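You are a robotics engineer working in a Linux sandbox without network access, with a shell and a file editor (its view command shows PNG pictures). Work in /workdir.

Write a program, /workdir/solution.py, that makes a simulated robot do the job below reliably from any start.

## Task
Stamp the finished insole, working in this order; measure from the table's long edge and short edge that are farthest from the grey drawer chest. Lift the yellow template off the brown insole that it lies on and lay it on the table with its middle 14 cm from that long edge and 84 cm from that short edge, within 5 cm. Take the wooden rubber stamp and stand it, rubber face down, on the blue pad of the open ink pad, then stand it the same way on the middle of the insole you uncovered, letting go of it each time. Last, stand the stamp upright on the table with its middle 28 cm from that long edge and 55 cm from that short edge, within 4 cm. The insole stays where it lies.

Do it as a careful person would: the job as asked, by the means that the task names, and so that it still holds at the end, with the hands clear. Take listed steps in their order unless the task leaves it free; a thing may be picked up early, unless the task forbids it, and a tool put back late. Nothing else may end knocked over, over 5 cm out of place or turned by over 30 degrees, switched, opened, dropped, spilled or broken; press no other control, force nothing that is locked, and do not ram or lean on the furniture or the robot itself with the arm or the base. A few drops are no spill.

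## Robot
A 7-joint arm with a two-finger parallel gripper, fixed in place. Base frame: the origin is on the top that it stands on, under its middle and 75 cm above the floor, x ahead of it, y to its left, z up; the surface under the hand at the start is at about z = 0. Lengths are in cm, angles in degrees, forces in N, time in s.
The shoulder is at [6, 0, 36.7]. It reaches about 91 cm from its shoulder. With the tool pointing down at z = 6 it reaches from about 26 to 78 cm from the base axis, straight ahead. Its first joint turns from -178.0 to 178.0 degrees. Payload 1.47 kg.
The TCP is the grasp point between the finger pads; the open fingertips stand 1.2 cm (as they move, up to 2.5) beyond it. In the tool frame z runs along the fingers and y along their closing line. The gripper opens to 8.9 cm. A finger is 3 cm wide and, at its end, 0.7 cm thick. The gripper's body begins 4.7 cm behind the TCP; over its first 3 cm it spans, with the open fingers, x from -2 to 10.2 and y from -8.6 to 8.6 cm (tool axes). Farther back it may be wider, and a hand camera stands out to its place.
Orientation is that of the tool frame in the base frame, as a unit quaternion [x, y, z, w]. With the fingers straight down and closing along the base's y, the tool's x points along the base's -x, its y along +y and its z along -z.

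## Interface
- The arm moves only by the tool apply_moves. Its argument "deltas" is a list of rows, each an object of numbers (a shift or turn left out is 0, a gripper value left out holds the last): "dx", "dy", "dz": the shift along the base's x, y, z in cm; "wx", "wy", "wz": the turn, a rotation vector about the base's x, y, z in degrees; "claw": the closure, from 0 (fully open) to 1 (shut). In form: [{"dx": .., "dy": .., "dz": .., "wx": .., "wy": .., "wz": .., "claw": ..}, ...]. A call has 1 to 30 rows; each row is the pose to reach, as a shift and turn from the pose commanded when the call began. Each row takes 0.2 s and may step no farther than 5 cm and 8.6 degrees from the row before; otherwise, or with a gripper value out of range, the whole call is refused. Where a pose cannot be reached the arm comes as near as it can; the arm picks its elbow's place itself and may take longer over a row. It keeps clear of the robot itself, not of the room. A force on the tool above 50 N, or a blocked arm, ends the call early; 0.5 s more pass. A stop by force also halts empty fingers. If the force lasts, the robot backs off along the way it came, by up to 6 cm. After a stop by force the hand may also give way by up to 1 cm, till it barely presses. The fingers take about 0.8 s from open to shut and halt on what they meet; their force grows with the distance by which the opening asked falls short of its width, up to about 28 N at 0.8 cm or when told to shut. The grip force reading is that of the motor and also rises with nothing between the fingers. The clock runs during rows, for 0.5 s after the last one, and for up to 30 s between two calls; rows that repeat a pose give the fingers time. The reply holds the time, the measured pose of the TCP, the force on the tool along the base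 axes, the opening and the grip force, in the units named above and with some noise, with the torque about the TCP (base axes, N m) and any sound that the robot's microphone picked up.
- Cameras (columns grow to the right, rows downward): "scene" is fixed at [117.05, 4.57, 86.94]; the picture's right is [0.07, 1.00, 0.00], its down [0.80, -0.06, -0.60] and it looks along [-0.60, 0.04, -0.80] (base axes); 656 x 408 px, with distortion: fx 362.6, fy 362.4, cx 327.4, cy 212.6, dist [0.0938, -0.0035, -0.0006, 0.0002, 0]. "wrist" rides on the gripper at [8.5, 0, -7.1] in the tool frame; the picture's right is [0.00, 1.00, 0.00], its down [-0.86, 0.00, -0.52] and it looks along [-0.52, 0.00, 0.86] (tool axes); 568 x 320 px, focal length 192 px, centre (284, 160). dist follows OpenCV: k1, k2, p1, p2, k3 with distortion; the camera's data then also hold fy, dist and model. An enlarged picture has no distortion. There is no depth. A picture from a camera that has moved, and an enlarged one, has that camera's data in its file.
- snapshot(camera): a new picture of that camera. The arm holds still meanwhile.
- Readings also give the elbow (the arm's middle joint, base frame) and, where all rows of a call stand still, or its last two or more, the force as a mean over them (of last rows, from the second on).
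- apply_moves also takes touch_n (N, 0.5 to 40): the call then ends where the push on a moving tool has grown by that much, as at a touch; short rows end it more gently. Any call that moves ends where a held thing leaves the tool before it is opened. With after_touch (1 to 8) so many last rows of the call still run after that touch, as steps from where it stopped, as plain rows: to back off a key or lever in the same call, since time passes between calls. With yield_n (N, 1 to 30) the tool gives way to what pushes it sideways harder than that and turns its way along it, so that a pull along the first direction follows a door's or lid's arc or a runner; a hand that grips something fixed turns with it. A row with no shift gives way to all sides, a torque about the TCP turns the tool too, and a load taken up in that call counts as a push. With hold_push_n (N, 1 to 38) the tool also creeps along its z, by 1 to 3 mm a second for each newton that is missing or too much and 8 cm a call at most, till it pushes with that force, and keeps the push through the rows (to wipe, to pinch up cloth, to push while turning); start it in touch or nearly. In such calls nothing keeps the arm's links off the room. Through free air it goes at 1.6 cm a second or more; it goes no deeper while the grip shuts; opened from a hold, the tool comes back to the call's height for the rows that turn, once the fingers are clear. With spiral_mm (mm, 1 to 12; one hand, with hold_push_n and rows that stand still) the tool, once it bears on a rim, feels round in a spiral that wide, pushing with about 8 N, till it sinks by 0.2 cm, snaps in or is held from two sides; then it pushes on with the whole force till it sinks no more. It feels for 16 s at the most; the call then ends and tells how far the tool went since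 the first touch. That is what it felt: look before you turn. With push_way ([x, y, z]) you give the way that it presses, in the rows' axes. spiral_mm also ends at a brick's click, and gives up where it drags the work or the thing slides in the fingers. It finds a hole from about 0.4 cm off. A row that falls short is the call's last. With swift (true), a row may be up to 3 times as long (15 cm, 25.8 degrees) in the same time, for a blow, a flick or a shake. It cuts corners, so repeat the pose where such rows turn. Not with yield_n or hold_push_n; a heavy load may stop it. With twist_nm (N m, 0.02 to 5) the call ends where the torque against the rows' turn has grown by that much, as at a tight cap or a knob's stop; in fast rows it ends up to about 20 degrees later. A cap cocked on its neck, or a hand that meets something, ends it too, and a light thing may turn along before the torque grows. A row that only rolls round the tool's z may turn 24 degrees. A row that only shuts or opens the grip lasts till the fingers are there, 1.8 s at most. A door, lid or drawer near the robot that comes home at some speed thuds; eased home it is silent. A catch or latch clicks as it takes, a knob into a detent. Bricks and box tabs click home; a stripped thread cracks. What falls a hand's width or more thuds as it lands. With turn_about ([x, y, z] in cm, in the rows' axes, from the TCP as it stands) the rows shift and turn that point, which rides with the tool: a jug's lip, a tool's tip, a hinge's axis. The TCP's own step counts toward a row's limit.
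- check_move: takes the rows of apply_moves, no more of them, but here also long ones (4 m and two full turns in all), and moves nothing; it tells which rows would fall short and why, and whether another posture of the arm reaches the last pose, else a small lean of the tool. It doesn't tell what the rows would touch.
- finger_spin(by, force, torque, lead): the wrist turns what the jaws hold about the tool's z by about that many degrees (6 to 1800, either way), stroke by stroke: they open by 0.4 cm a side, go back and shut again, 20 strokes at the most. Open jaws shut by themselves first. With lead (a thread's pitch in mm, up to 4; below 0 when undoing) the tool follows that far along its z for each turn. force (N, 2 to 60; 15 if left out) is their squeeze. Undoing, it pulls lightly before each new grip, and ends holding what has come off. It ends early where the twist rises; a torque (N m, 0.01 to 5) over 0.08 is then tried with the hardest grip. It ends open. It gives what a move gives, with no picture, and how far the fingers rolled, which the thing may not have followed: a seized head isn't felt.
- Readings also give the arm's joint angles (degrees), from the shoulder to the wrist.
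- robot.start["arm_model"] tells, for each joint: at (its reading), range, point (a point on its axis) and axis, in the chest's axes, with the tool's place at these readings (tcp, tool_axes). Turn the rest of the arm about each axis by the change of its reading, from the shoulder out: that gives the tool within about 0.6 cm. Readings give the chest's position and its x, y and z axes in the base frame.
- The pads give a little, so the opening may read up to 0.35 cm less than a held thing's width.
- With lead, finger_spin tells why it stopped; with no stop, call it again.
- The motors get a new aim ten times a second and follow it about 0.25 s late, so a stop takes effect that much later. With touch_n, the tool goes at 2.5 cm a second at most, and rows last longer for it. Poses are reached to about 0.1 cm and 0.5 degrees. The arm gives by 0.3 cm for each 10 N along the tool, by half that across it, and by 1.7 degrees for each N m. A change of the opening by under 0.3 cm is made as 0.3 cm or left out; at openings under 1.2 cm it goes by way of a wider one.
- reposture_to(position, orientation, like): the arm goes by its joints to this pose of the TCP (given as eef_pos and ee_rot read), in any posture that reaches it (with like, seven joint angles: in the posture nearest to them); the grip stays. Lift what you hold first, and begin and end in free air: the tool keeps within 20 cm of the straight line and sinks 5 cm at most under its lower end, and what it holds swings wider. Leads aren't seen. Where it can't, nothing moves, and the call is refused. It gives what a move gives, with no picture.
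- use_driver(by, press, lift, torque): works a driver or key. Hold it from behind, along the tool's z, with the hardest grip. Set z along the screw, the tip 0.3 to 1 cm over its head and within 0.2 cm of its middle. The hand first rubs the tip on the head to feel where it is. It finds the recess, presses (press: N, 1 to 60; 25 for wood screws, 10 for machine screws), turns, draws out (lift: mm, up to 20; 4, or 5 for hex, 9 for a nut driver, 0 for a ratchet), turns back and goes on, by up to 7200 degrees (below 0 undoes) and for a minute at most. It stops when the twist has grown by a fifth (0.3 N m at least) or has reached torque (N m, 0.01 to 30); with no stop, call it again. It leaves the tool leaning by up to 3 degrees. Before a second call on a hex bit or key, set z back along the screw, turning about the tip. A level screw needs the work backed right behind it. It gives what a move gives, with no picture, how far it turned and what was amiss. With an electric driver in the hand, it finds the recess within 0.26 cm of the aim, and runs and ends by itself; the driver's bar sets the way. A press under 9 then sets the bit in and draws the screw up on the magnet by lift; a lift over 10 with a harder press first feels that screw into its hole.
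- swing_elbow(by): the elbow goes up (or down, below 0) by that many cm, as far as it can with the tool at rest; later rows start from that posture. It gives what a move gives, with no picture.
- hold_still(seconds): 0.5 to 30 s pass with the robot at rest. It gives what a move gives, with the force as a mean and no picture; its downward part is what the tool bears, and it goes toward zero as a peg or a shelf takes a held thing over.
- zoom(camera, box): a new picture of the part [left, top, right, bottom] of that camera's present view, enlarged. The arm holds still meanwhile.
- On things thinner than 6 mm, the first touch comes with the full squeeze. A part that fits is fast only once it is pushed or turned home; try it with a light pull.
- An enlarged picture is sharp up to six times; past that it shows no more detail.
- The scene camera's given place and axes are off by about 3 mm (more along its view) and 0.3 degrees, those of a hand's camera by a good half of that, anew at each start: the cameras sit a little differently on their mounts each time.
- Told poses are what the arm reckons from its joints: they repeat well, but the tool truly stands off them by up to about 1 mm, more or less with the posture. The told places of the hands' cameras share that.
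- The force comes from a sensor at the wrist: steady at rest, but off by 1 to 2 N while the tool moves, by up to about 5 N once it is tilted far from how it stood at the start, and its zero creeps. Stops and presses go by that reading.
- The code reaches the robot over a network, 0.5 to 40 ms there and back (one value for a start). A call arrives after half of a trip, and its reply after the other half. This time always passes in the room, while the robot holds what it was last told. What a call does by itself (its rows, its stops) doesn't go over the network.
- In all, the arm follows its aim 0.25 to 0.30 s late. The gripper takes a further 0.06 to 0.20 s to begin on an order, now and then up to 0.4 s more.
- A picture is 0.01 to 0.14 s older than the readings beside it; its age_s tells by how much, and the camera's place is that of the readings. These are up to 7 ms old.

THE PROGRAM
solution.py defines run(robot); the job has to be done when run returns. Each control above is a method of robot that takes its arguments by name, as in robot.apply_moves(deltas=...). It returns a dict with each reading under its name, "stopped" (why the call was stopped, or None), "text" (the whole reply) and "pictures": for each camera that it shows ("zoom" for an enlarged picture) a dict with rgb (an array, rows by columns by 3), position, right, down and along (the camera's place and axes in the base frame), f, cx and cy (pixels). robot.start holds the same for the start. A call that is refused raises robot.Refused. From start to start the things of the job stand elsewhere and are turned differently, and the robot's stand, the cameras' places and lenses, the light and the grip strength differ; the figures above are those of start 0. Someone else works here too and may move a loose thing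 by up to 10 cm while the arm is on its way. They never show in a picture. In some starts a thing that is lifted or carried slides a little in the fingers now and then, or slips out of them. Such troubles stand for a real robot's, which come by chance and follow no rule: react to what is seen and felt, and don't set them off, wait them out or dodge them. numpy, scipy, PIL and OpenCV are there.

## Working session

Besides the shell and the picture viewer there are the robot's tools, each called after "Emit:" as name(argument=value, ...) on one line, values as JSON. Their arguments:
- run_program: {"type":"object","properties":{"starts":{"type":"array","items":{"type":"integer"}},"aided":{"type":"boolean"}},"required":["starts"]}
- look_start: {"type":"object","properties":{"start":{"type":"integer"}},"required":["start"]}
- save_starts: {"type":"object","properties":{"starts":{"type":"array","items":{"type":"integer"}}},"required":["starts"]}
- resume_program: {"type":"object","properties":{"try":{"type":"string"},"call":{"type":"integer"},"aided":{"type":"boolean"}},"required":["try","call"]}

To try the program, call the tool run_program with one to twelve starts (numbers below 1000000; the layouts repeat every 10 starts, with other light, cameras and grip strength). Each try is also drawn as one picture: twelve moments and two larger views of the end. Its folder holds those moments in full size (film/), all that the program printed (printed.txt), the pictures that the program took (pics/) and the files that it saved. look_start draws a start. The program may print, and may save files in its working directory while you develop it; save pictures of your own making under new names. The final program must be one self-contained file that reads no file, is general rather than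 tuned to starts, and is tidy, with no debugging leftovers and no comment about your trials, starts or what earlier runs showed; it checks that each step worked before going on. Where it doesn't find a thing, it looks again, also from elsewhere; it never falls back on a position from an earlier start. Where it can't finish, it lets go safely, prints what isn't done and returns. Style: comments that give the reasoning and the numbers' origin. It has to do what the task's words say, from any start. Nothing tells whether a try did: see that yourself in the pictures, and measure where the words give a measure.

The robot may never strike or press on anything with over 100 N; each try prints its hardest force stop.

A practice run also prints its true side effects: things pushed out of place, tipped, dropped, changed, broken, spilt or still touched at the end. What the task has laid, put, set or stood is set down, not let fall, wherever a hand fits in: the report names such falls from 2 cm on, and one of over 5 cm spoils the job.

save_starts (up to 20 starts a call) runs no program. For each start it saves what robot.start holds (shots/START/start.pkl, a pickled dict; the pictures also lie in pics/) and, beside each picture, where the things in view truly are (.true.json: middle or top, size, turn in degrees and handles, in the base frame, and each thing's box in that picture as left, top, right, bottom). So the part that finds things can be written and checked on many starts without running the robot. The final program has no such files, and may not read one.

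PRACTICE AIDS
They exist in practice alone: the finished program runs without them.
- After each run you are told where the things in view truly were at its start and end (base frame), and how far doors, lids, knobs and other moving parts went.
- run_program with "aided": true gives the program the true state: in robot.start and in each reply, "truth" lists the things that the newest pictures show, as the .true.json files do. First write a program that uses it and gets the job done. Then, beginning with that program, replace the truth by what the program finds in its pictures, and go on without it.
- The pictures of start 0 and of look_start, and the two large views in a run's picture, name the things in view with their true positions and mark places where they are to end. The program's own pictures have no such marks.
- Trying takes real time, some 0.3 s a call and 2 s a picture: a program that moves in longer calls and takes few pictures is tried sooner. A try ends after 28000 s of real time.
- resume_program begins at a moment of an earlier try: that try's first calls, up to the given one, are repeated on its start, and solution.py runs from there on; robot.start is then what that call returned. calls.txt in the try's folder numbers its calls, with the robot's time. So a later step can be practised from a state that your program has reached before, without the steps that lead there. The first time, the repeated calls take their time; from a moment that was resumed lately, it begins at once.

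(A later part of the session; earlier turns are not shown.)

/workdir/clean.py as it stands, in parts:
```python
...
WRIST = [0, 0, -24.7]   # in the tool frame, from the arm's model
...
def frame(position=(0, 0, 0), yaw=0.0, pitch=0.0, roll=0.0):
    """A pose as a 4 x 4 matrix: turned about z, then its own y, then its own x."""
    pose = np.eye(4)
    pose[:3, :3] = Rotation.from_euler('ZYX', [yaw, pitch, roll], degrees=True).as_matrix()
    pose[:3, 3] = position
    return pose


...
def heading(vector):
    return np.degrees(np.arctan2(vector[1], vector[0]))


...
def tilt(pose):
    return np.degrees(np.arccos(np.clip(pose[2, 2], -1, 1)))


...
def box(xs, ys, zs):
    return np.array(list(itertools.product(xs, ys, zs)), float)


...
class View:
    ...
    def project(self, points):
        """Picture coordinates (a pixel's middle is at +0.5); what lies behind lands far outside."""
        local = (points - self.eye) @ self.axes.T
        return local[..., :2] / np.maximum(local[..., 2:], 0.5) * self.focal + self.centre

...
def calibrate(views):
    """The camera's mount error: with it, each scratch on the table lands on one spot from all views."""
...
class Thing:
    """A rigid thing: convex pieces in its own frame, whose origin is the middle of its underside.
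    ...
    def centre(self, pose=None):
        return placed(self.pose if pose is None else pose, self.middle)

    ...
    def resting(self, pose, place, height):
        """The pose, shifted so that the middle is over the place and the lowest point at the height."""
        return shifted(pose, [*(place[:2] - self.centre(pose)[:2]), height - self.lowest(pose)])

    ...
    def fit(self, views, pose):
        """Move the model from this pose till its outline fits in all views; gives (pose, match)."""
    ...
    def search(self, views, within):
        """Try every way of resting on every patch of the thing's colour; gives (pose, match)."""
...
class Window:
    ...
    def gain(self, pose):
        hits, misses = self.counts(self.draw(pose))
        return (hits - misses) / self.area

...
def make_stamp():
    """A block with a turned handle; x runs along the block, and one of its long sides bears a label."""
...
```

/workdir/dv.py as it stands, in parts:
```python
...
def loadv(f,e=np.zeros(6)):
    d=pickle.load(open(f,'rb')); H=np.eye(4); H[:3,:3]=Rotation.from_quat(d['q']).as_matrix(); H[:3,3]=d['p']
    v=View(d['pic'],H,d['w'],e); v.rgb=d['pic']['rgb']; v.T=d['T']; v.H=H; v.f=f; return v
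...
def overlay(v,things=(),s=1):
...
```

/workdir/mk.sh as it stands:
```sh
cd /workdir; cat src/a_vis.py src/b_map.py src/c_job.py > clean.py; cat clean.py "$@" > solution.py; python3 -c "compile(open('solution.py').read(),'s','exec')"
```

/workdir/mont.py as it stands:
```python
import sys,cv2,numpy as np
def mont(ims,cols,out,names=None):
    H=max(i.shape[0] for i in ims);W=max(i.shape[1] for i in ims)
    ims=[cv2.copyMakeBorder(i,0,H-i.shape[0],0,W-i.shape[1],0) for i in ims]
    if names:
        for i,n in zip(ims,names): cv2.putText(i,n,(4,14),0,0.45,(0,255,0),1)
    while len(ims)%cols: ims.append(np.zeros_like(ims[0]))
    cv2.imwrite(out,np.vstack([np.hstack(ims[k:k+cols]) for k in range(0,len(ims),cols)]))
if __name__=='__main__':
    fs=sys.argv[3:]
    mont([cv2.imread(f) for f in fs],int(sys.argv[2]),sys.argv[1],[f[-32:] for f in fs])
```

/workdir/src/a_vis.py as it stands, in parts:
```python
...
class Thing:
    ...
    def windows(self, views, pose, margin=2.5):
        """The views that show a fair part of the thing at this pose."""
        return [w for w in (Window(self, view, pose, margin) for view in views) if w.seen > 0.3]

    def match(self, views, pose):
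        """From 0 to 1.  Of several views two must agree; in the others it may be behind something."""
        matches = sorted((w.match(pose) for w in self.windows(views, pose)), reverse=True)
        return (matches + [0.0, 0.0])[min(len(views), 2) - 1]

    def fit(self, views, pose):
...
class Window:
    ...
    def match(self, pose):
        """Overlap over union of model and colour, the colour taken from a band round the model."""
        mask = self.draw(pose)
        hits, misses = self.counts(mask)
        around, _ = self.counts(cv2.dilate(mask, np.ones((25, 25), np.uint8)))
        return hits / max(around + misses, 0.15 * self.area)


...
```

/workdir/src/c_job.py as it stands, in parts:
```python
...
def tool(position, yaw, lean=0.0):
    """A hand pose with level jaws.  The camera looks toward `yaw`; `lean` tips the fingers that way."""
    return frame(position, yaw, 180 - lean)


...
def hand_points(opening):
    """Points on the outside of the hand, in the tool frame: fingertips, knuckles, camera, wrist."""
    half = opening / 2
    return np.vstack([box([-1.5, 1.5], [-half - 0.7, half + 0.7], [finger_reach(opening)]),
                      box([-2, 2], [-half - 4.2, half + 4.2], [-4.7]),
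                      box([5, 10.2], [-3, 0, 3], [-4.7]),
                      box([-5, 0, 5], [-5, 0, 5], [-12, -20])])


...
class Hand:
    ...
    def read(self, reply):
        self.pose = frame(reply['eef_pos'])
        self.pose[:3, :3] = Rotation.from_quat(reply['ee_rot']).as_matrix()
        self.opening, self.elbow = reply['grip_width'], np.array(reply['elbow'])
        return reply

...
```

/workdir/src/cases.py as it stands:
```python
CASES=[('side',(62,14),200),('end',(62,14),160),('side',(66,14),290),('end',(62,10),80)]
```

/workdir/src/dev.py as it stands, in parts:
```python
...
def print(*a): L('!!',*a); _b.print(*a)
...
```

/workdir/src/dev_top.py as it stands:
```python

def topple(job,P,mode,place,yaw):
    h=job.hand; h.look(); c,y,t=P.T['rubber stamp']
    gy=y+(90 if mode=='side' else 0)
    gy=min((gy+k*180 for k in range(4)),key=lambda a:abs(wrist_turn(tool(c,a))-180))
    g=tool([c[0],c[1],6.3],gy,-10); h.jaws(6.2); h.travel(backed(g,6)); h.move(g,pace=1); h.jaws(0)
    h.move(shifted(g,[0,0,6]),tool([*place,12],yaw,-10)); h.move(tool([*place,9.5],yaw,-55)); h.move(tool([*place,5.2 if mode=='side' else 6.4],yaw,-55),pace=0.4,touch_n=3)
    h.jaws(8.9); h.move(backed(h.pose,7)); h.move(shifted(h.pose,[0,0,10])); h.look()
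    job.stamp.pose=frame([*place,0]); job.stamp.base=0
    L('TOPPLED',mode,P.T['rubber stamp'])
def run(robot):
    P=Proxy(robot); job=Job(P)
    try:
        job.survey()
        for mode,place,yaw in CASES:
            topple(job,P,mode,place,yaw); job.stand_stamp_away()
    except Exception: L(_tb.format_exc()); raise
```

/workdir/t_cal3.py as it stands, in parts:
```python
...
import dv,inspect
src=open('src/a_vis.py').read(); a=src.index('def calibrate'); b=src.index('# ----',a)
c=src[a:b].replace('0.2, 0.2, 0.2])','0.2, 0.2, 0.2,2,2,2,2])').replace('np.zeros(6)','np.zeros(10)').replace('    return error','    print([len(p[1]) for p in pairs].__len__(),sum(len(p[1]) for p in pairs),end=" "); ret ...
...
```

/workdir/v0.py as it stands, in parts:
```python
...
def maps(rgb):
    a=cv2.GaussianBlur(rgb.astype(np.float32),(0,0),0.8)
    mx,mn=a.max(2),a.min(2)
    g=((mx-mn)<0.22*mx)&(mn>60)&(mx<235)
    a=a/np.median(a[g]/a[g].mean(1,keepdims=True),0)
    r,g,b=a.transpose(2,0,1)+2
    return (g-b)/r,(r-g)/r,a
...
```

```bash
cd /workdir && cat > lg.sh <<'E'
# lg.sh run from-pattern
sed -n "/$2/,\$p" $1/log.txt | sed 's/ j \[[^]]*\] E \[[^]]*\]//; s/ *\[\]$//; s/ apply [0-9.]*//' | grep -v -e ' pic ' -e 'check every' -e swing -e ', 2[01]\.[0-9]*\] y' -e '^SEARCH' | cut -c1-125
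E
sh lg.sh runs/013_start21 TOPPLED | awk '/^TOPPLED/{p=1} p{print} /^UPDATE.*tilt [0-9] /{} /^UPDATE.*tilt [0-9]'"'"'/{p=0}' | head -120
```

```text
TOPPLED side (array([61.1, 13.7,  1.4]), -70.0, 91)
UPDATE ('stamp', '[61.32 13.67  1.4 ] ypr[-69.  -1.  91.] tilt 91', 0.89)
PLAN ('[58.3 12.5  3.2] y201 l35', '[61.   14.    3.85] ypr[11. -0.  0.] tilt 0')
  #40 [55.16, 11.42, 8.07] y200 l35 F [0.7, 0.0, -0.8] w 6.16 0.0
  #42 [58.3, 12.45, 3.23] y201 l35 F [0.9, 0.1, -1.0] w 6.16 0.0
  #43 [58.31, 12.48, 3.23] y201 l35 F [0.7, 0.1, -0.7] w 2.69 27.7
TAKE (True, '[61.37 13.66  1.4 ] ypr[-69.  -1.  91.] tilt 91')
  #45 [58.28, 12.47, 5.64] y201 l35 F [0.6, 0.3, -1.4] w 2.69 27.9
      * er stamp [61.1 13.6  3.8] -68.0 91
SLIDE 0.06
  #47 [58.63, 12.92, 7.3] y212 l22 F [0.1, 0.3, -1.4] w 2.69 28.2
      * er stamp [60.8 14.3  4.8] -57.0 78
SLIDE 0.13
  #49 [59.0, 13.49, 8.51] y224 l9 F [-0.1, 0.5, -0.6] w 2.69 28.0
      * er stamp [60.4 14.9  5.5] -46.0 65
SLIDE 0.19
  #52 [59.37, 13.8, 9.43] y234 l4 F [-0.3, 0.1, 0.0] w 2.69 27.9
      * er stamp [60.  14.8  6.1] -35.0 51
SLIDE 0.18
  #54 [59.72, 14.38, 10.19] y246 l17 F [-0.6, -0.3, -0.1] w 2.69 28.2
      * er stamp [59.9 14.8  6.6] -23.0 39
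SLIDE 0.19
  #56 [59.99, 14.88, 10.32] y257 l30 F [-1.6, -0.6, 0.2] w 2.69 27.3
      * er stamp [59.8 14.5  6.7] -12.0 26
SLIDE 0.19
  #58 [60.38, 15.41, 10.16] y269 l43 F [-1.7, -0.8, -0.3] w 2.69 27.9
      * er stamp [60.3 14.3  6.8] -1.0 13
SLIDE 0.26
  #60 [60.66, 15.88, 9.65] y279 l56 F [-1.9, -1.0, -0.2] w 2.69 27.7
      * er stamp [60.9 14.   6.6] 9.0 1
SLIDE 0.26
  #62 [60.69, 15.87, 6.96] y279 l56 F [-2.4, -1.1, 0.4] w 2.69 27.9  stopped in row 11: the force on the tool changed by as m
      * er stamp [60.9 14.   3.9] 9.0 1
  #63 [60.69, 15.87, 6.95] y279 l56 F [-2.0, -1.1, 0.3] w 6.24 0.1
      * er stamp [60.9 14.   3.9] 9.0 0
  #64 [59.83, 20.8, 10.37] y279 l56 F [-1.7, -1.0, -0.2] w 6.24 0.0
UPDATE ('stamp', '[60.99 13.92  3.86] ypr[9. 0. 1.] tilt 1', 0.88)
TOPPLED end (array([67.1, 12.1,  3.9]), -20.0, 0)
UPDATE ('stamp', '[67.3  12.12  3.9 ] ypr[-16.  -0.   2.] tilt 2', 0.83)
TOPPLED side (array([66.2, 13.3,  1.4]), 20.0, 91)
UPDATE ('stamp', '[66.24 13.45  1.41] ypr[20. -0. 91.] tilt 91', 0.89)
PLAN ('[67.1 11.2  3.2] y110 l10', '[66.   13.    3.85] ypr[30. -0.  0.] tilt 0')
  #199 [67.45, 10.12, 9.18] y110 l10 F [0.2, -0.2, 0.5] w 6.16 0.0
  #201 [67.05, 11.25, 3.23] y110 l10 F [0.0, -0.4, 0.4] w 6.16 0.1
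  #202 [67.03, 11.25, 3.23] y110 l10 F [0.1, -0.3, 0.5] w 2.69 27.5
TAKE (True, '[66.19 13.47  1.44] ypr[20. -0. 91.] tilt 91')
  #204 [67.01, 11.28, 5.71] y110 l9 F [0.1, -0.2, -0.5] w 2.69 27.3
      * er stamp [66.2 13.4  3.8] 20.0 91
SLIDE 0.07
  #206 [66.74, 11.88, 7.42] y112 l9 F [-0.4, 0.2, -0.5] w 2.69 28.0
      * er stamp [66.2 13.3  4.9] 22.0 73
SLIDE 0.07
  #208 [66.27, 12.53, 8.68] y114 l27 F [-0.8, 0.0, -0.6] w 2.69 27.9
      * er stamp [66.  13.2  5.9] 24.0 54
SLIDE 0.07
  #210 [65.87, 13.26, 9.41] y116 l45 F [-1.6, -0.7, -0.5] w 2.69 28.0
      * er stamp [65.9 13.   6.5] 26.0 36
      * er stamp [66.  13.1  6.6] 26.0 36
SLIDE 0.07
  #212 [65.45, 14.11, 9.43] y118 l64 F [-1.9, -1.0, -1.1] w 2.69 28.3
      * er stamp [66.  13.1  6.7] 28.0 18
SLIDE 0.07
  #215 [65.11, 14.56, 8.66] y120 l82 F [-1.8, -1.5, -0.3] w 2.69 27.4
      * er stamp [66.1 12.9  6.5] 30.0 1
SLIDE 0.21
  #217 [65.16, 14.58, 6.07] y120 l82 F [-2.1, -1.8, 0.4] w 2.69 27.7  stopped in row 11: the force on the tool changed by as 
      * er stamp [66.1 12.9  3.9] 30.0 1
  #218 [65.16, 14.57, 6.07] y120 l82 F [-2.1, -1.4, -0.1] w 6.24 0.1
      * er stamp [66.  12.9  3.9] 30.0 0
  #219 [62.16, 19.63, 6.9] y120 l82 F [-2.1, -1.9, -0.4] w 6.24 0.0
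UPDATE ('stamp', '[66.11 12.82  3.88] ypr[31. -0.  1.] tilt 1', 0.89)
TOPPLED end (array([61.1,  4.6,  3.9]), -99.0, 0)
UPDATE ('stamp', '[61.19  4.45  3.91] ypr[82.  1.  1.] tilt 1', 0.89)
```

```bash
cd /workdir && python3 - <<'E'
p='src/c_job.py'; s=open(p).read()
s=s.replace("""                      box([-5, 0, 5], [-5, 0, 5], [-12, -20])])""","""                      box([-5, 0, 5], [-5, 0, 5], [-12, -18]),
                      box([-11, 0, 11], [-11, 0, 11], WRIST[2:])])""")
open(p,'w').write(s)
p='src/dev_top.py'; s=open(p).read()
s=s.replace("g=tool([c[0],c[1],6.3],gy,-10)","g=tool([c[0],c[1],6.3],gy,-10 if mode=='side' else 15)").replace("5.2 if mode=='side' else 6.4],yaw,-55)","5.2 if mode=='side' else 4.4],yaw,-55)")
open(p,'w').write(s)
E
echo "CASES=[('end',(62,14),160),('side',(66,14),290),('end',(60,14),250),('side',(60,7),90)]" > src/cases.py; sh mk.sh src/dev.py src/dev_top.py src/cases.py
```

```text
(no output)
```

Emit:
run_program(starts=[21], aided=true)

```text
start 21: the program ran to its end; ended at 621 s after 426 calls; force stops 0; side effects: none; picture: runs/014_start21/film.png
truly, at the start (base frame, cm): right marking template middle [42.6, 23.8, 1.0], turned -72.0 degrees; table front strip top [20.0, 21.5, 0.0], turned 180.0 degrees; rubber stamp middle [69.7, 9.1, 3.9], turned -24.0 degrees; ink pad top [49.0, -0.4, 1.4], turned 180.0 degrees; right insole middle [48.1, 19.0, 0.6], turned -90.0 degrees; table marking spot top [73.0, 10.0, 0.0], turned 180.0 degrees; marked left insole middle [29.4, -4.5, 7.4], turned 86.0 degrees; marked left insole middle [29.7, -3.9, 6.8], turned 87.0 degrees; marked left insole middle [30.4, -3.2, 5.5], turned 91.0 degrees; ink pad middle [49.0, -4.0, 0.8], turned 180.0 degrees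; marked left insole middle [29.9, -4.5, 6.2], turned 87.0 degrees; marked left insole middle [30.7, -4.6, 4.9], turned 90.0 degrees; marked left insole middle [30.9, -4.1, 4.3], turned 91.0 degrees; marked left insole middle [31.3, -5.0, 3.7], turned 93.0 degrees; marked left insole middle [32.4, -3.4, 1.8], turned 92.0 degrees; marked left insole middle [31.9, -5.5, 3.1], turned 93.0 degrees
truly, at the end (base frame, cm): right marking template middle [42.6, 23.8, 1.0], turned -72.0 degrees; table front strip top [20.0, 21.5, 0.0], turned 180.0 degrees; rubber stamp middle [59.6, 6.5, 3.9], turned 58.0 degrees; ink pad top [49.0, -0.4, 1.4], turned 180.0 degrees; right insole middle [48.1, 19.0, 0.6], turned -90.0 degrees; table marking spot top [73.0, 10.0, 0.0], turned 180.0 degrees; pen middle [65.8, 27.6, 0.5], turned -153.0 degrees; ink pad middle [49.0, -4.0, 0.8], turned 180.0 degrees; marked left insole middle [30.4, -3.2, 5.5], turned 91.0 degrees; marked left insole middle [29.7, -3.9, 6.8], turned 87.0 degrees; marked left insole middle [29.4, -4.5, 7.4], turned 86.0 degrees; marked left insole middle [29.9, -4.5, 6.2], turned 87.0 degrees; marked left insole middle [30.9, -4.1, 4.3], turned 91.0 degrees; marked left insole middle [32.4, -3.4, 1.8], turned 92.0 degrees; marked left insole middle [30.7, -4.6, 4.9], turned 90.0 degrees; paper slip middle [64.0, -7.5, 0.1], its own corners [[66.5, -3.8, 0.0], [61.5, -3.8, 0.0], [61.5, -11.2, 0.0], [66.5, -11.2, 0.0]], 100% lying open
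```

```bash
cd /workdir && sh lg.sh runs/014_start21 TOPPLED | awk '/^TOPPLED/{p=1} p{print} /^UPDATE.*tilt [0-9]'"'"'/{p=0}' | grep -v -e '^SLIDE 0.[0-3]' | awk '/^  #/{if(/w 2\./&&!/stopped/&&prev~/er stamp/){prev=$0;next}} {print; prev=$0}' | head -100; tail -3 runs/014_start21/log.txt | cut -c1-200
```

```text
TOPPLED end (array([61.2, 14.3,  2.3]), 160.0, 109)
UPDATE ('stamp', '[61.27 14.24  2.39] ypr[ -17.   69. -176.] tilt 111', 0.75)
  #38 check would fall short: row 9, 10, 11, 12, 13, 14, 15 (row 9: joint 7 at its end (1 is at the shoulder); short by 0.3 c
PLAN ('[58.  15.5  3. ] y159 l50', '[61.   14.    4.55] ypr[-102.   16.   -0.] tilt 16')
  #43 [53.72, 17.2, 6.85] y158 l50 F [-0.2, 0.3, -0.9] w 6.16 0.0
  #45 [58.06, 15.5, 3.12] y159 l50 F [-0.6, 0.3, -1.2] w 6.16 0.0
  #46 [58.05, 15.52, 3.12] y159 l50 F [-0.5, 0.5, -1.1] w 2.69 27.8
TAKE (True, '[61.36 14.26  2.43] ypr[ -17.   69. -176.] tilt 111')
  #48 [58.05, 15.53, 5.62] y159 l50 F [-0.4, 0.2, -1.6] w 2.69 27.7
      * er stamp [61.2 14.3  4.8] 160.0 109
      * er stamp [61.5 15.   5.2] 174.0 97
      * er stamp [61.6 15.6  5.7] 0.0 85
      * er stamp [61.4 16.   6.5] 15.0 73
      * er stamp [61.1 16.1  7. ] 28.0 61
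      * er stamp [60.8 15.9  7.4] 42.0 49
      * er stamp [60.5 15.4  7.6] 54.0 38
      * er stamp [60.7 14.7  7.5] 67.0 25
      * er stamp [61.  13.8  7.3] 80.0 14
  #66 [61.24, 14.98, 7.72] y260 l45 F [-1.8, -0.6, 1.1] w 2.69 28.5  stopped in row 11: the force on the tool changed by as m
      * er stamp [61.  13.8  4.4] 80.0 12
  #67 [61.23, 14.98, 7.71] y260 l45 F [-1.7, -0.7, 0.6] w 6.24 0.1
      * er stamp [61.1 14.7  3.9] 80.0 0
  #68 [61.91, 19.1, 11.93] y260 l45 F [-1.8, -1.0, 0.6] w 6.24 0.1
UPDATE ('stamp', '[61.25 14.7   3.9 ] ypr[-97.   1.  -1.] tilt 1', 0.85)
TOPPLED side (array([66.1, 13.2,  1.4]), -161.0, 91)
UPDATE ('stamp', '[66.35 12.79  2.61] ypr[108.  63. 180.] tilt 117', 0.57)
PLAN ('[67.2 10.3  3.3] y108 l25', '[66.  13.   4.7] ypr[-60.  22.   0.] tilt 22')
  #126 [67.91, 7.86, 8.73] y108 l25 F [0.6, -0.8, 0.3] w 6.19 0.1
TAKE (False, '[66.35 12.79  2.61] ypr[108.  63. 180.] tilt 117')
  #128 [67.92, 7.86, 8.76] y108 l25 F [0.6, -0.7, 0.4] w 6.19 0.0
  #129 [68.61, 5.41, 14.13] y108 l25 F [0.5, -0.6, 0.1] w 6.19 0.0
UPDATE ('stamp', '[66.32 12.66  2.68] ypr[ 115.   62. -176.] tilt 118', 0.55)
PLAN ('[67.2 10.2  3.3] y110 l25', '[66.   13.    4.76] ypr[-63.  23.  -1.] tilt 23')
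  #141 [68.05, 7.79, 8.69] y110 l25 F [0.4, -0.9, 0.6] w 6.19 0.0
TAKE (False, '[66.32 12.66  2.68] ypr[ 115.   62. -176.] tilt 118')
  #143 [68.05, 7.79, 8.7] y110 l25 F [0.5, -0.8, 0.4] w 6.19 0.0
  #144 [68.93, 5.46, 14.13] y110 l25 F [0.6, -0.9, 0.6] w 6.19 0.1
UPDATE ('stamp', '[66.39 12.64  2.68] ypr[ 119.   61. -170.] tilt 118', 0.55)
PLAN ('[67.2 10.2  3.3] y108 l25', '[66.   13.    4.79] ypr[-66.  23.  -2.] tilt 23')
  #156 [68.01, 7.77, 8.72] y108 l25 F [0.6, -0.9, 0.5] w 6.19 0.0
TAKE (False, '[66.39 12.64  2.68] ypr[ 119.   61. -170.] tilt 118')
  #158 [67.99, 7.74, 8.71] y108 l25 F [0.6, -0.9, 0.6] w 6.19 0.0
  #159 [68.76, 5.32, 14.17] y108 l25 F [0.5, -0.4, 0.3] w 6.19 0.1
UPDATE ('stamp', '[66.38 12.59  2.67] ypr[ 116.   62. -174.] tilt 118', 0.56)
PLAN ('[67.2 10.1  3.3] y109 l25', '[66.   13.    4.77] ypr[-64.  23.  -1.] tilt 23')
  #171 [68.04, 7.79, 8.67] y109 l25 F [0.5, -0.7, 0.6] w 6.19 0.2
TAKE (False, '[66.38 12.59  2.67] ypr[ 116.   62. -174.] tilt 118')
  #173 [68.04, 7.8, 8.7] y109 l25 F [0.6, -0.7, 0.6] w 6.19 0.0
  #174 [68.86, 5.41, 14.14] y109 l25 F [0.6, -0.6, 0.5] w 6.19 0.1
UPDATE ('stamp', '[66.2  12.42  2.81] ypr[ 140.   55. -160.] tilt 123', 0.57)
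PLAN ('[67.4  9.9  3.2] y296 l35', '[66.   12.    4.93] ypr[-95.  27.  -7.] tilt 28')
  #186 [68.95, 6.78, 8.0] y296 l35 F [0.5, -1.4, 0.7] w 6.19 0.0
  #188 [67.29, 9.93, 3.34] y296 l35 F [0.8, -1.4, 0.9] w 6.19 0.1
  #189 [67.31, 9.98, 3.33] y296 l35 F [0.4, -1.5, 0.7] w 2.69 27.8
TAKE (True, '[66.12 12.48  2.96] ypr[ 140.   55. -160.] tilt 123')
  #191 [67.32, 9.95, 5.78] y296 l35 F [0.7, -1.4, 0.5] w 2.69 27.5
      * er stamp [66.  13.2  3.8] -162.0 91
      * er stamp [66.2 13.1  3.5] -165.0 71
      * er stamp [66.5 12.6  4.4] -167.0 53
      * er stamp [66.7 11.9  5.6] -168.0 34
      * er stamp [66.6 11.1  6.4] -168.0 16
      * er stamp [66.6 10.5  6.9] -169.0 9
  #203 [65.92, 12.61, 7.63] y280 l60 F [-2.1, -1.4, 0.5] w 2.69 27.5  stopped in row 11: the force on the tool changed by as 
      * er stamp [66.6 10.5  4.3] -169.0 8
  #204 [65.92, 12.61, 7.62] y280 l60 F [-2.1, -1.1, 0.4] w 6.24 0.0
      * er stamp [67.2 10.3  3.9] -170.0 0
  #205 [64.99, 17.68, 10.6] y280 l60 F [-2.2, -1.3, -0.2] w 6.24 0.1
UPDATE ('stamp', '[67.3  10.27  3.85] ypr[10. -0. -0.] tilt 0', 0.9)
TOPPLED end (array([59.7, 13.2,  2.3]), 70.0, 109)
UPDATE ('stamp', '[59.78 13.17  2.45] ypr[ 64.  68. 174.] tilt 112', 0.81)
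PLAN ('[58.9 10.6  3.3] y71 l25', '[61.  14.   4.6] ypr[-77.  17.   1.] tilt 17')
  #264 [58.0, 8.28, 8.72] y71 l25 F [0.8, -0.2, 0.3] w 6.19 0.0
  #266 [58.98, 10.64, 3.35] y71 l25 F [0.3, -0.2, 0.3] w 6.19 0.0
  #267 [58.98, 10.58, 3.32] y71 l25 F [0.7, -0.1, 0.4] w 2.69 28.4
TAKE (True, '[59.87 13.14  2.46] ypr[ 64.  68. 174.] tilt 112')
  #269 [58.92, 10.54, 5.78] y71 l25 F [0.6, -0.1, -0.5] w 2.69 28.3
      * er stamp [59.8 13.1  4.8] 72.0 109
      * er stamp [59.8 13.7  5.4] 170.0 90
      * er stamp [59.9 13.9  6.4] -99.0 71
      * er stamp [60.1 13.9  7.2] -92.0 52
      * er stamp [60.4 13.9  7.3] -86.0 33
      * er stamp [61.  13.9  7.2] -81.0 14
  #281 [60.84, 15.06, 7.1] y100 l70 F [-2.4, -1.2, 1.0] w 2.69 27.8  stopped in row 11: the force on the tool changed by as m
      * er stamp [61.  13.8  4.5] -81.0 13
  #282 [60.84, 15.06, 7.1] y100 l70 F [-2.2, -1.4, 0.7] w 6.24 0.0
      * er stamp [60.7 14.7  3.9] -80.0 0
  #283 [59.86, 20.57, 9.19] y100 l70 F [-2.6, -1.8, 0.3] w 6.24 0.1
UPDATE ('stamp', '[60.81 14.63  3.92] ypr[-80.   1.   0.] tilt 1', 0.8)
TOPPLED side (array([60. ,  7.9,  1.4]), 180.0, 91)
UPDATE ('stamp', '[60.1   7.56  1.43] ypr[179.   0.  92.] tilt 92', 0.93)
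PLAN ('[60.1 11.   3.1] y269 l40', '[62.    8.    3.85] ypr[50.  0. -0.] tilt 0')
  #344 [60.14, 14.89, 7.64] y270 l40 F [-1.5, -0.8, 0.6] w 6.19 0.0
  #346 [60.11, 10.9, 3.1] y269 l40 F [-1.8, -0.4, 0.7] w 6.19 0.1
      * er stamp [69.6  8.4  1.4] -169.0 91
  #347 [60.11, 10.9, 3.1] y269 l40 F [-1.8, -0.4, 0.6] w 0.0 22.8
TAKE (False, '[60.02  7.54  1.43] ypr[179.   0.  92.] tilt 92')
  #348 [60.09, 10.99, 3.12] y269 l40 F [-1.8, -0.5, 0.6] w 6.19 0.0
  #349 [60.13, 14.76, 7.66] y269 l40 F [-1.7, -0.8, 0.4] w 6.19 0.1
UPDATE ('stamp', '[69.79  8.16  1.43] ypr[-169.    2.   92.] tilt 92', 0.92)
UPDATE ('stamp', '[69.8   8.14  1.48] ypr[-169.    1.   93.] tilt 93', 0.91)
  #426 pic 116
UPDATE ('stamp', '[59.71  6.46  3.88] ypr[61.  0.  0.] tilt 1', 0.92)
BRING ('done', 'stamp', np.float64(0.16))
```

```bash
cd /workdir && awk '/^TOPPLED/{n++} n==2' runs/014_start21/log.txt | grep -e ' pic ' -e SEARCH -e UPDATE | head -8 | cut -c1-140; cat > t_w.py <<'E'
from dv import *
import re
run='runs/014_start21'; e=calibrate([loadv(f'{run}/d{k:03d}_pic.pkl') for k in range(4)])
L=open(run+'/log.txt').read().split('TOPPLED')[2]; k=[int(x) for x in re.findall(r' pic (\d+)',L)][:3]
vs=[loadv(f'{run}/d{i:03d}_pic.pkl',e) for i in k]; st=make_stamp()
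p,m=st.search(vs[:2],lambda p:np.linalg.norm(p[:2]-[66,13])<20)
c,y,t=vs[0].T['rubber stamp']; q,mq=st.fit(vs[:2],st.resting(frame(yaw=y,roll=90),c,0)); print(m,mq,st.centre(q),tilt(q))
ims=[]
for v in vs:
    u,w=v.project(c).astype(int); sl=(slice(max(w-45,0)*4,(w+45)*4),slice((u-55)*4,(u+55)*4))
    mp=v.maps['wood']; cm=cv2.resize(np.stack([np.maximum(-mp,0)*255,np.maximum(mp,0)*255,mp*0],-1).astype(np.uint8),None,fx=4,fy=4,interpolation=0)
    ims+=[overlay(v,[(st,p)],4)[sl],overlay(v,[(st,q)],4)[sl],cm[sl]]
mont(ims,3,'view/a1.png')
E
python3 t_w.py
```

```text
  #118 pic 31
  #120 pic 32
SEARCH ('stamp', '[66.35 12.79  2.61] ypr[108.  63. 180.] tilt 117', 0.64)
UPDATE ('stamp', '[66.35 12.79  2.61] ypr[108.  63. 180.] tilt 117', 0.57)
  #127 pic 33
  #133 pic 34
  #135 pic 35
SEARCH ('stamp', '[66.32 12.66  2.68] ypr[ 115.   62. -176.] tilt 118', 0.63)
0.6372438838538286 0.36467185968935206 [66.26549408 12.94950546  1.37553436] 90.8169444238078
```

View /workdir/view/a1.png

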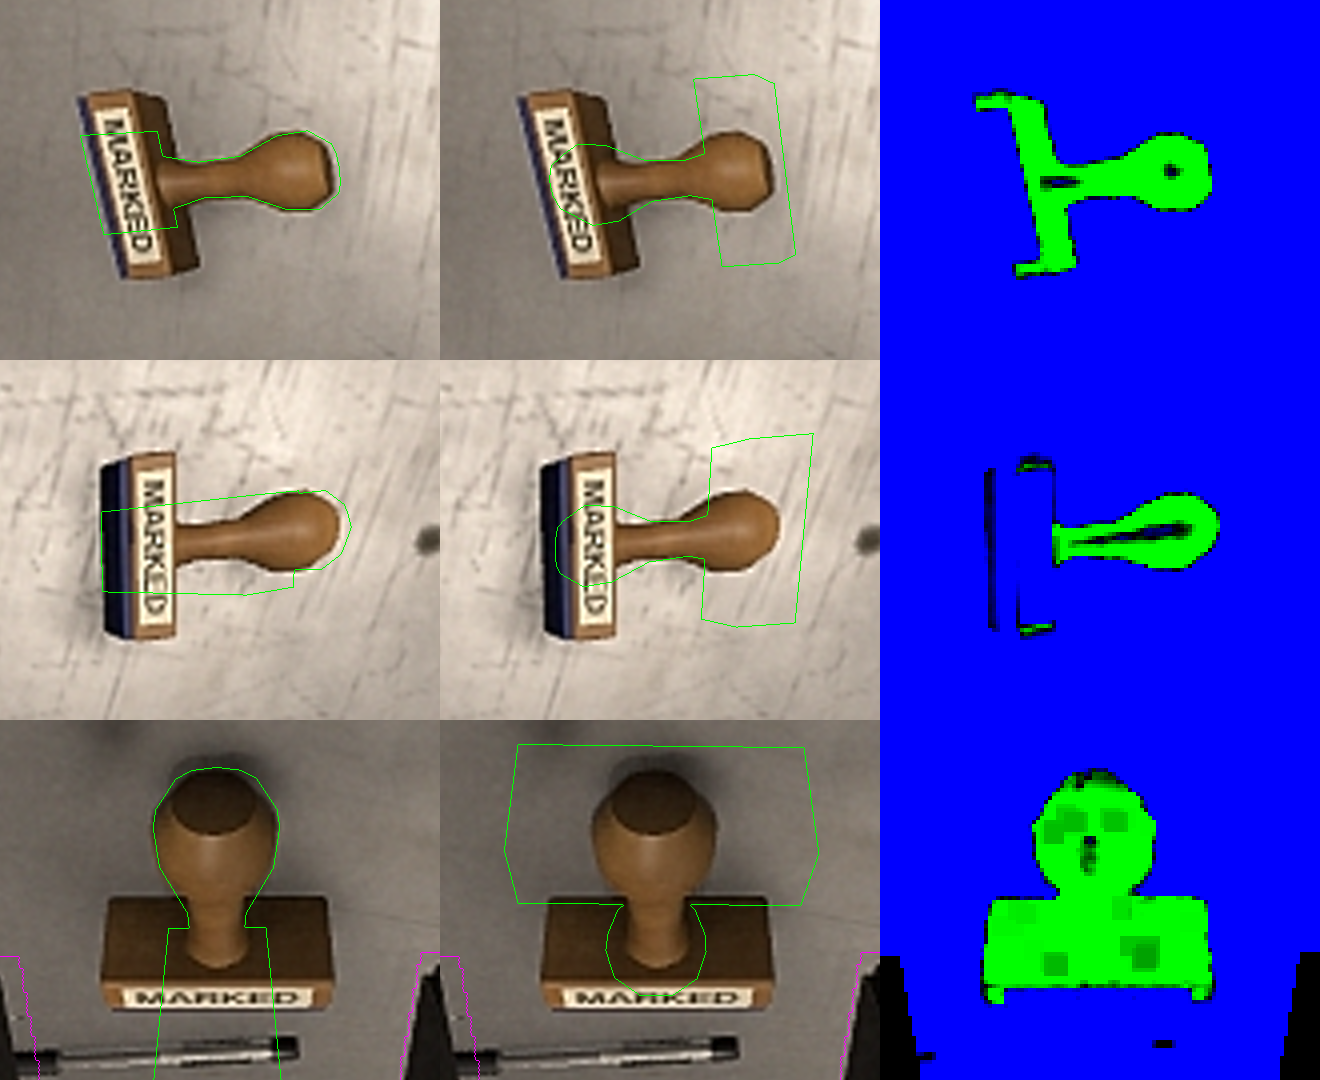

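```bash
cd /workdir && python3 - <<'E'
p='src/a_vis.py'; s=open(p).read()
s=s.replace("""        return (matches + [0.0, 0.0])[min(len(views), 2) - 1]
""","""        best = (matches + [0.0, 0.0])[:min(len(views), 2)]
        return np.prod(best) ** (1 / len(best))
""")
open(p,'w').write(s)
E
cat > t_srch.py <<'E'
from dv import *
import re
st=make_stamp()
for run in sys.argv[1:]:
    e=calibrate([loadv(f'{run}/d{k:03d}_pic.pkl') for k in range(4)]); pics=[]; last=None
    for l in open(run+'/log.txt'):
        m=re.search(r' pic (\d+)',l)
        if m: pics.append(int(m[1]))
        if l.startswith("UPDATE ('stamp'"):
            vs=[loadv(f'{run}/d{i:03d}_pic.pkl',e) for i in pics[-2:]]; c,y,t=vs[1].T['rubber stamp']
            if last is not None and np.linalg.norm(c-last)<0.3: continue
            last=c
            p,m=st.search(vs,lambda p:np.linalg.norm(p[:2]-c[:2])<20)
            print(run[5:],pics[-2],c,t,'->',(st.centre(p)-c).round(1),'tilt %.0f m %.2f'%(tilt(p),m),[round(float(w.match(p)),2) for w in st.windows(vs,p)],flush=True)
E
python3 t_srch.py runs/014_start21 runs/012_start27 runs/012_start24
```

```text
014_start21 6 [61.2 14.3  2.3] 109 -> [ 0.1 -0.   0.1] tilt 111 m 0.79 [0.82, 0.74]
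014_start21 19 [61.1 14.7  3.9] 0 -> [ 0.1 -0.  -0. ] tilt 0 m 0.93 [0.87, 0.94]
014_start21 27 [59.6  6.5  3.9] 0 -> [ 0.1 -0.1 -0. ] tilt 1 m 0.94 [0.9, 0.94]
014_start21 31 [66.1 13.2  1.4] 91 -> [ 0.2 -0.4  1.2] tilt 117 m 0.65 [0.57, 0.57]
014_start21 53 [67.2 10.3  3.9] 0 -> [ 0.1 -0.  -0. ] tilt 0 m 0.95 [0.9, 0.94]
014_start21 61 [59.6  6.4  3.9] 0 -> [ 0.1 -0.1 -0. ] tilt 1 m 0.96 [0.9, 0.94]
014_start21 65 [59.7 13.2  2.3] 109 -> [ 0.1 -0.   0.1] tilt 112 m 0.85 [0.87, 0.81]
014_start21 75 [60.7 14.7  3.9] 0 -> [ 0.1 -0.1 -0. ] tilt 1 m 0.90 [0.82, 0.93]
014_start21 83 [59.5  6.5  3.9] 0 -> [ 0.1 -0.1 -0. ] tilt 0 m 0.92 [0.87, 0.94]
014_start21 87 [60.   7.9  1.4] 91 -> [ 0.1 -0.3  0. ] tilt 92 m 0.93 [0.93, 0.93]
014_start21 90 [69.6  8.4  1.4] 91 -> [ 0.2 -0.2  0. ] tilt 92 m 0.93 [0.95, 0.92]
014_start21 107 [69.   7.9  3.9] 0 -> [ 0.2 -0.1 -0. ] tilt 1 m 0.96 [0.91, 0.94]
014_start21 115 [59.6  6.5  3.9] 0 -> [ 0.1 -0.  -0. ] tilt 1 m 0.96 [0.94, 0.93]
012_start27 20 [76.6 14.4  3.9] 0 -> [-0.2  0.1 -0. ] tilt 1 m 0.86 [0.82, 0.86]
012_start27 32 [69.5 12.6  3.9] 0 -> [-0.3  0.1 -0. ] tilt 0 m 0.87 [0.83, 0.87]
012_start27 44 [48.8  0.   5.3] 0 -> [-0.4  0.1 -0.1] tilt 2 m 0.86 [0.84, 0.86]
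012_start27 57 [47.1 18.1  4.6] 4 -> [-0.2  0.1 -0.5] tilt 5 m 0.98 [0.96, 0.96]
012_start27 69 [59.2  6.7  3.9] 0 -> [-0.3  0.  -0. ] tilt 1 m 0.87 [0.83, 0.87]
012_start24 15 [77.1  7.7  3.9] 0 -> [ 0.  -0.2 -0. ] tilt 1 m 0.94 [0.87, 0.92]
012_start24 29 [46.  -3.1  5.3] 0 -> [-0.1 -0.2 -0.1] tilt 4 m 0.81 [0.84, 0.75]
012_start24 42 [47.9 18.5  4.6] 4 -> [-0.  -0.2  0. ] tilt 3 m 0.98 [0.95, 0.96]
012_start24 54 [59.4  6.5  3.9] 0 -> [ 0.  -0.1 -0. ] tilt 0 m 0.89 [0.82, 0.92]
```

```bash
cd /workdir && cat > t_w2.py <<'E'
from dv import *
run='runs/014_start21'; e=calibrate([loadv(f'{run}/d{k:03d}_pic.pkl') for k in range(4)])
vs=[loadv(f'{run}/d{i:03d}_pic.pkl',e) for i in (31,32)]; st=make_stamp()
c,y,t=vs[0].T['rubber stamp']; q,mq=st.fit(vs,st.resting(frame(yaw=y+180,roll=90),c,0)); print('true',mq,st.centre(q),tilt(q),[(round(w.match(q),2),round(w.gain(q),2)) for w in st.windows(vs,q)])
old=Thing.fit
def fit(s,v,p):
    r=old(s,v,p); print(s.centre(p).round(1),round(tilt(p)),round(heading(p[:,2])),'->',s.centre(r[0]).round(1),round(tilt(r[0])),round(heading(r[0][:,2])),round(r[1],2)); return r
Thing.fit=fit
st.search(vs,lambda p:np.linalg.norm(p[:2]-c[:2])<20)
E
python3 t_w2.py
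```

```text
true 0.6530914149183569 [66.14423149 13.3379832   1.36608219] 90.62943167613791 [(0.87, np.float64(0.42)), (0.48, np.float64(-0.03))]
[66.4 12.2  2.4] 110 -75 -> [66.3 12.8  2.6] 117 -72 0.65
[66.3 13.3  2.4] 110 -75 -> [66.3 12.8  2.6] 117 -70 0.64
[66.5 12.3  2.4] 110 -60 -> [66.3 12.7  2.6] 117 -68 0.63
[66.2 13.   2.4] 110 -60 -> [66.3 12.7  2.6] 116 -70 0.63
[66.2 13.   3.8] 0 0 -> [66.3 13.   3.9] 2 10 0.51
[66.2 13.   3.9] 0 0 -> [66.3 13.   3.9] 2 10 0.51
[66.5 12.3  3.8] 0 0 -> [66.2 12.9  3.9] 2 21 0.51
[66.5 12.3  3.9] 0 0 -> [66.2 12.9  3.9] 2 21 0.51
```

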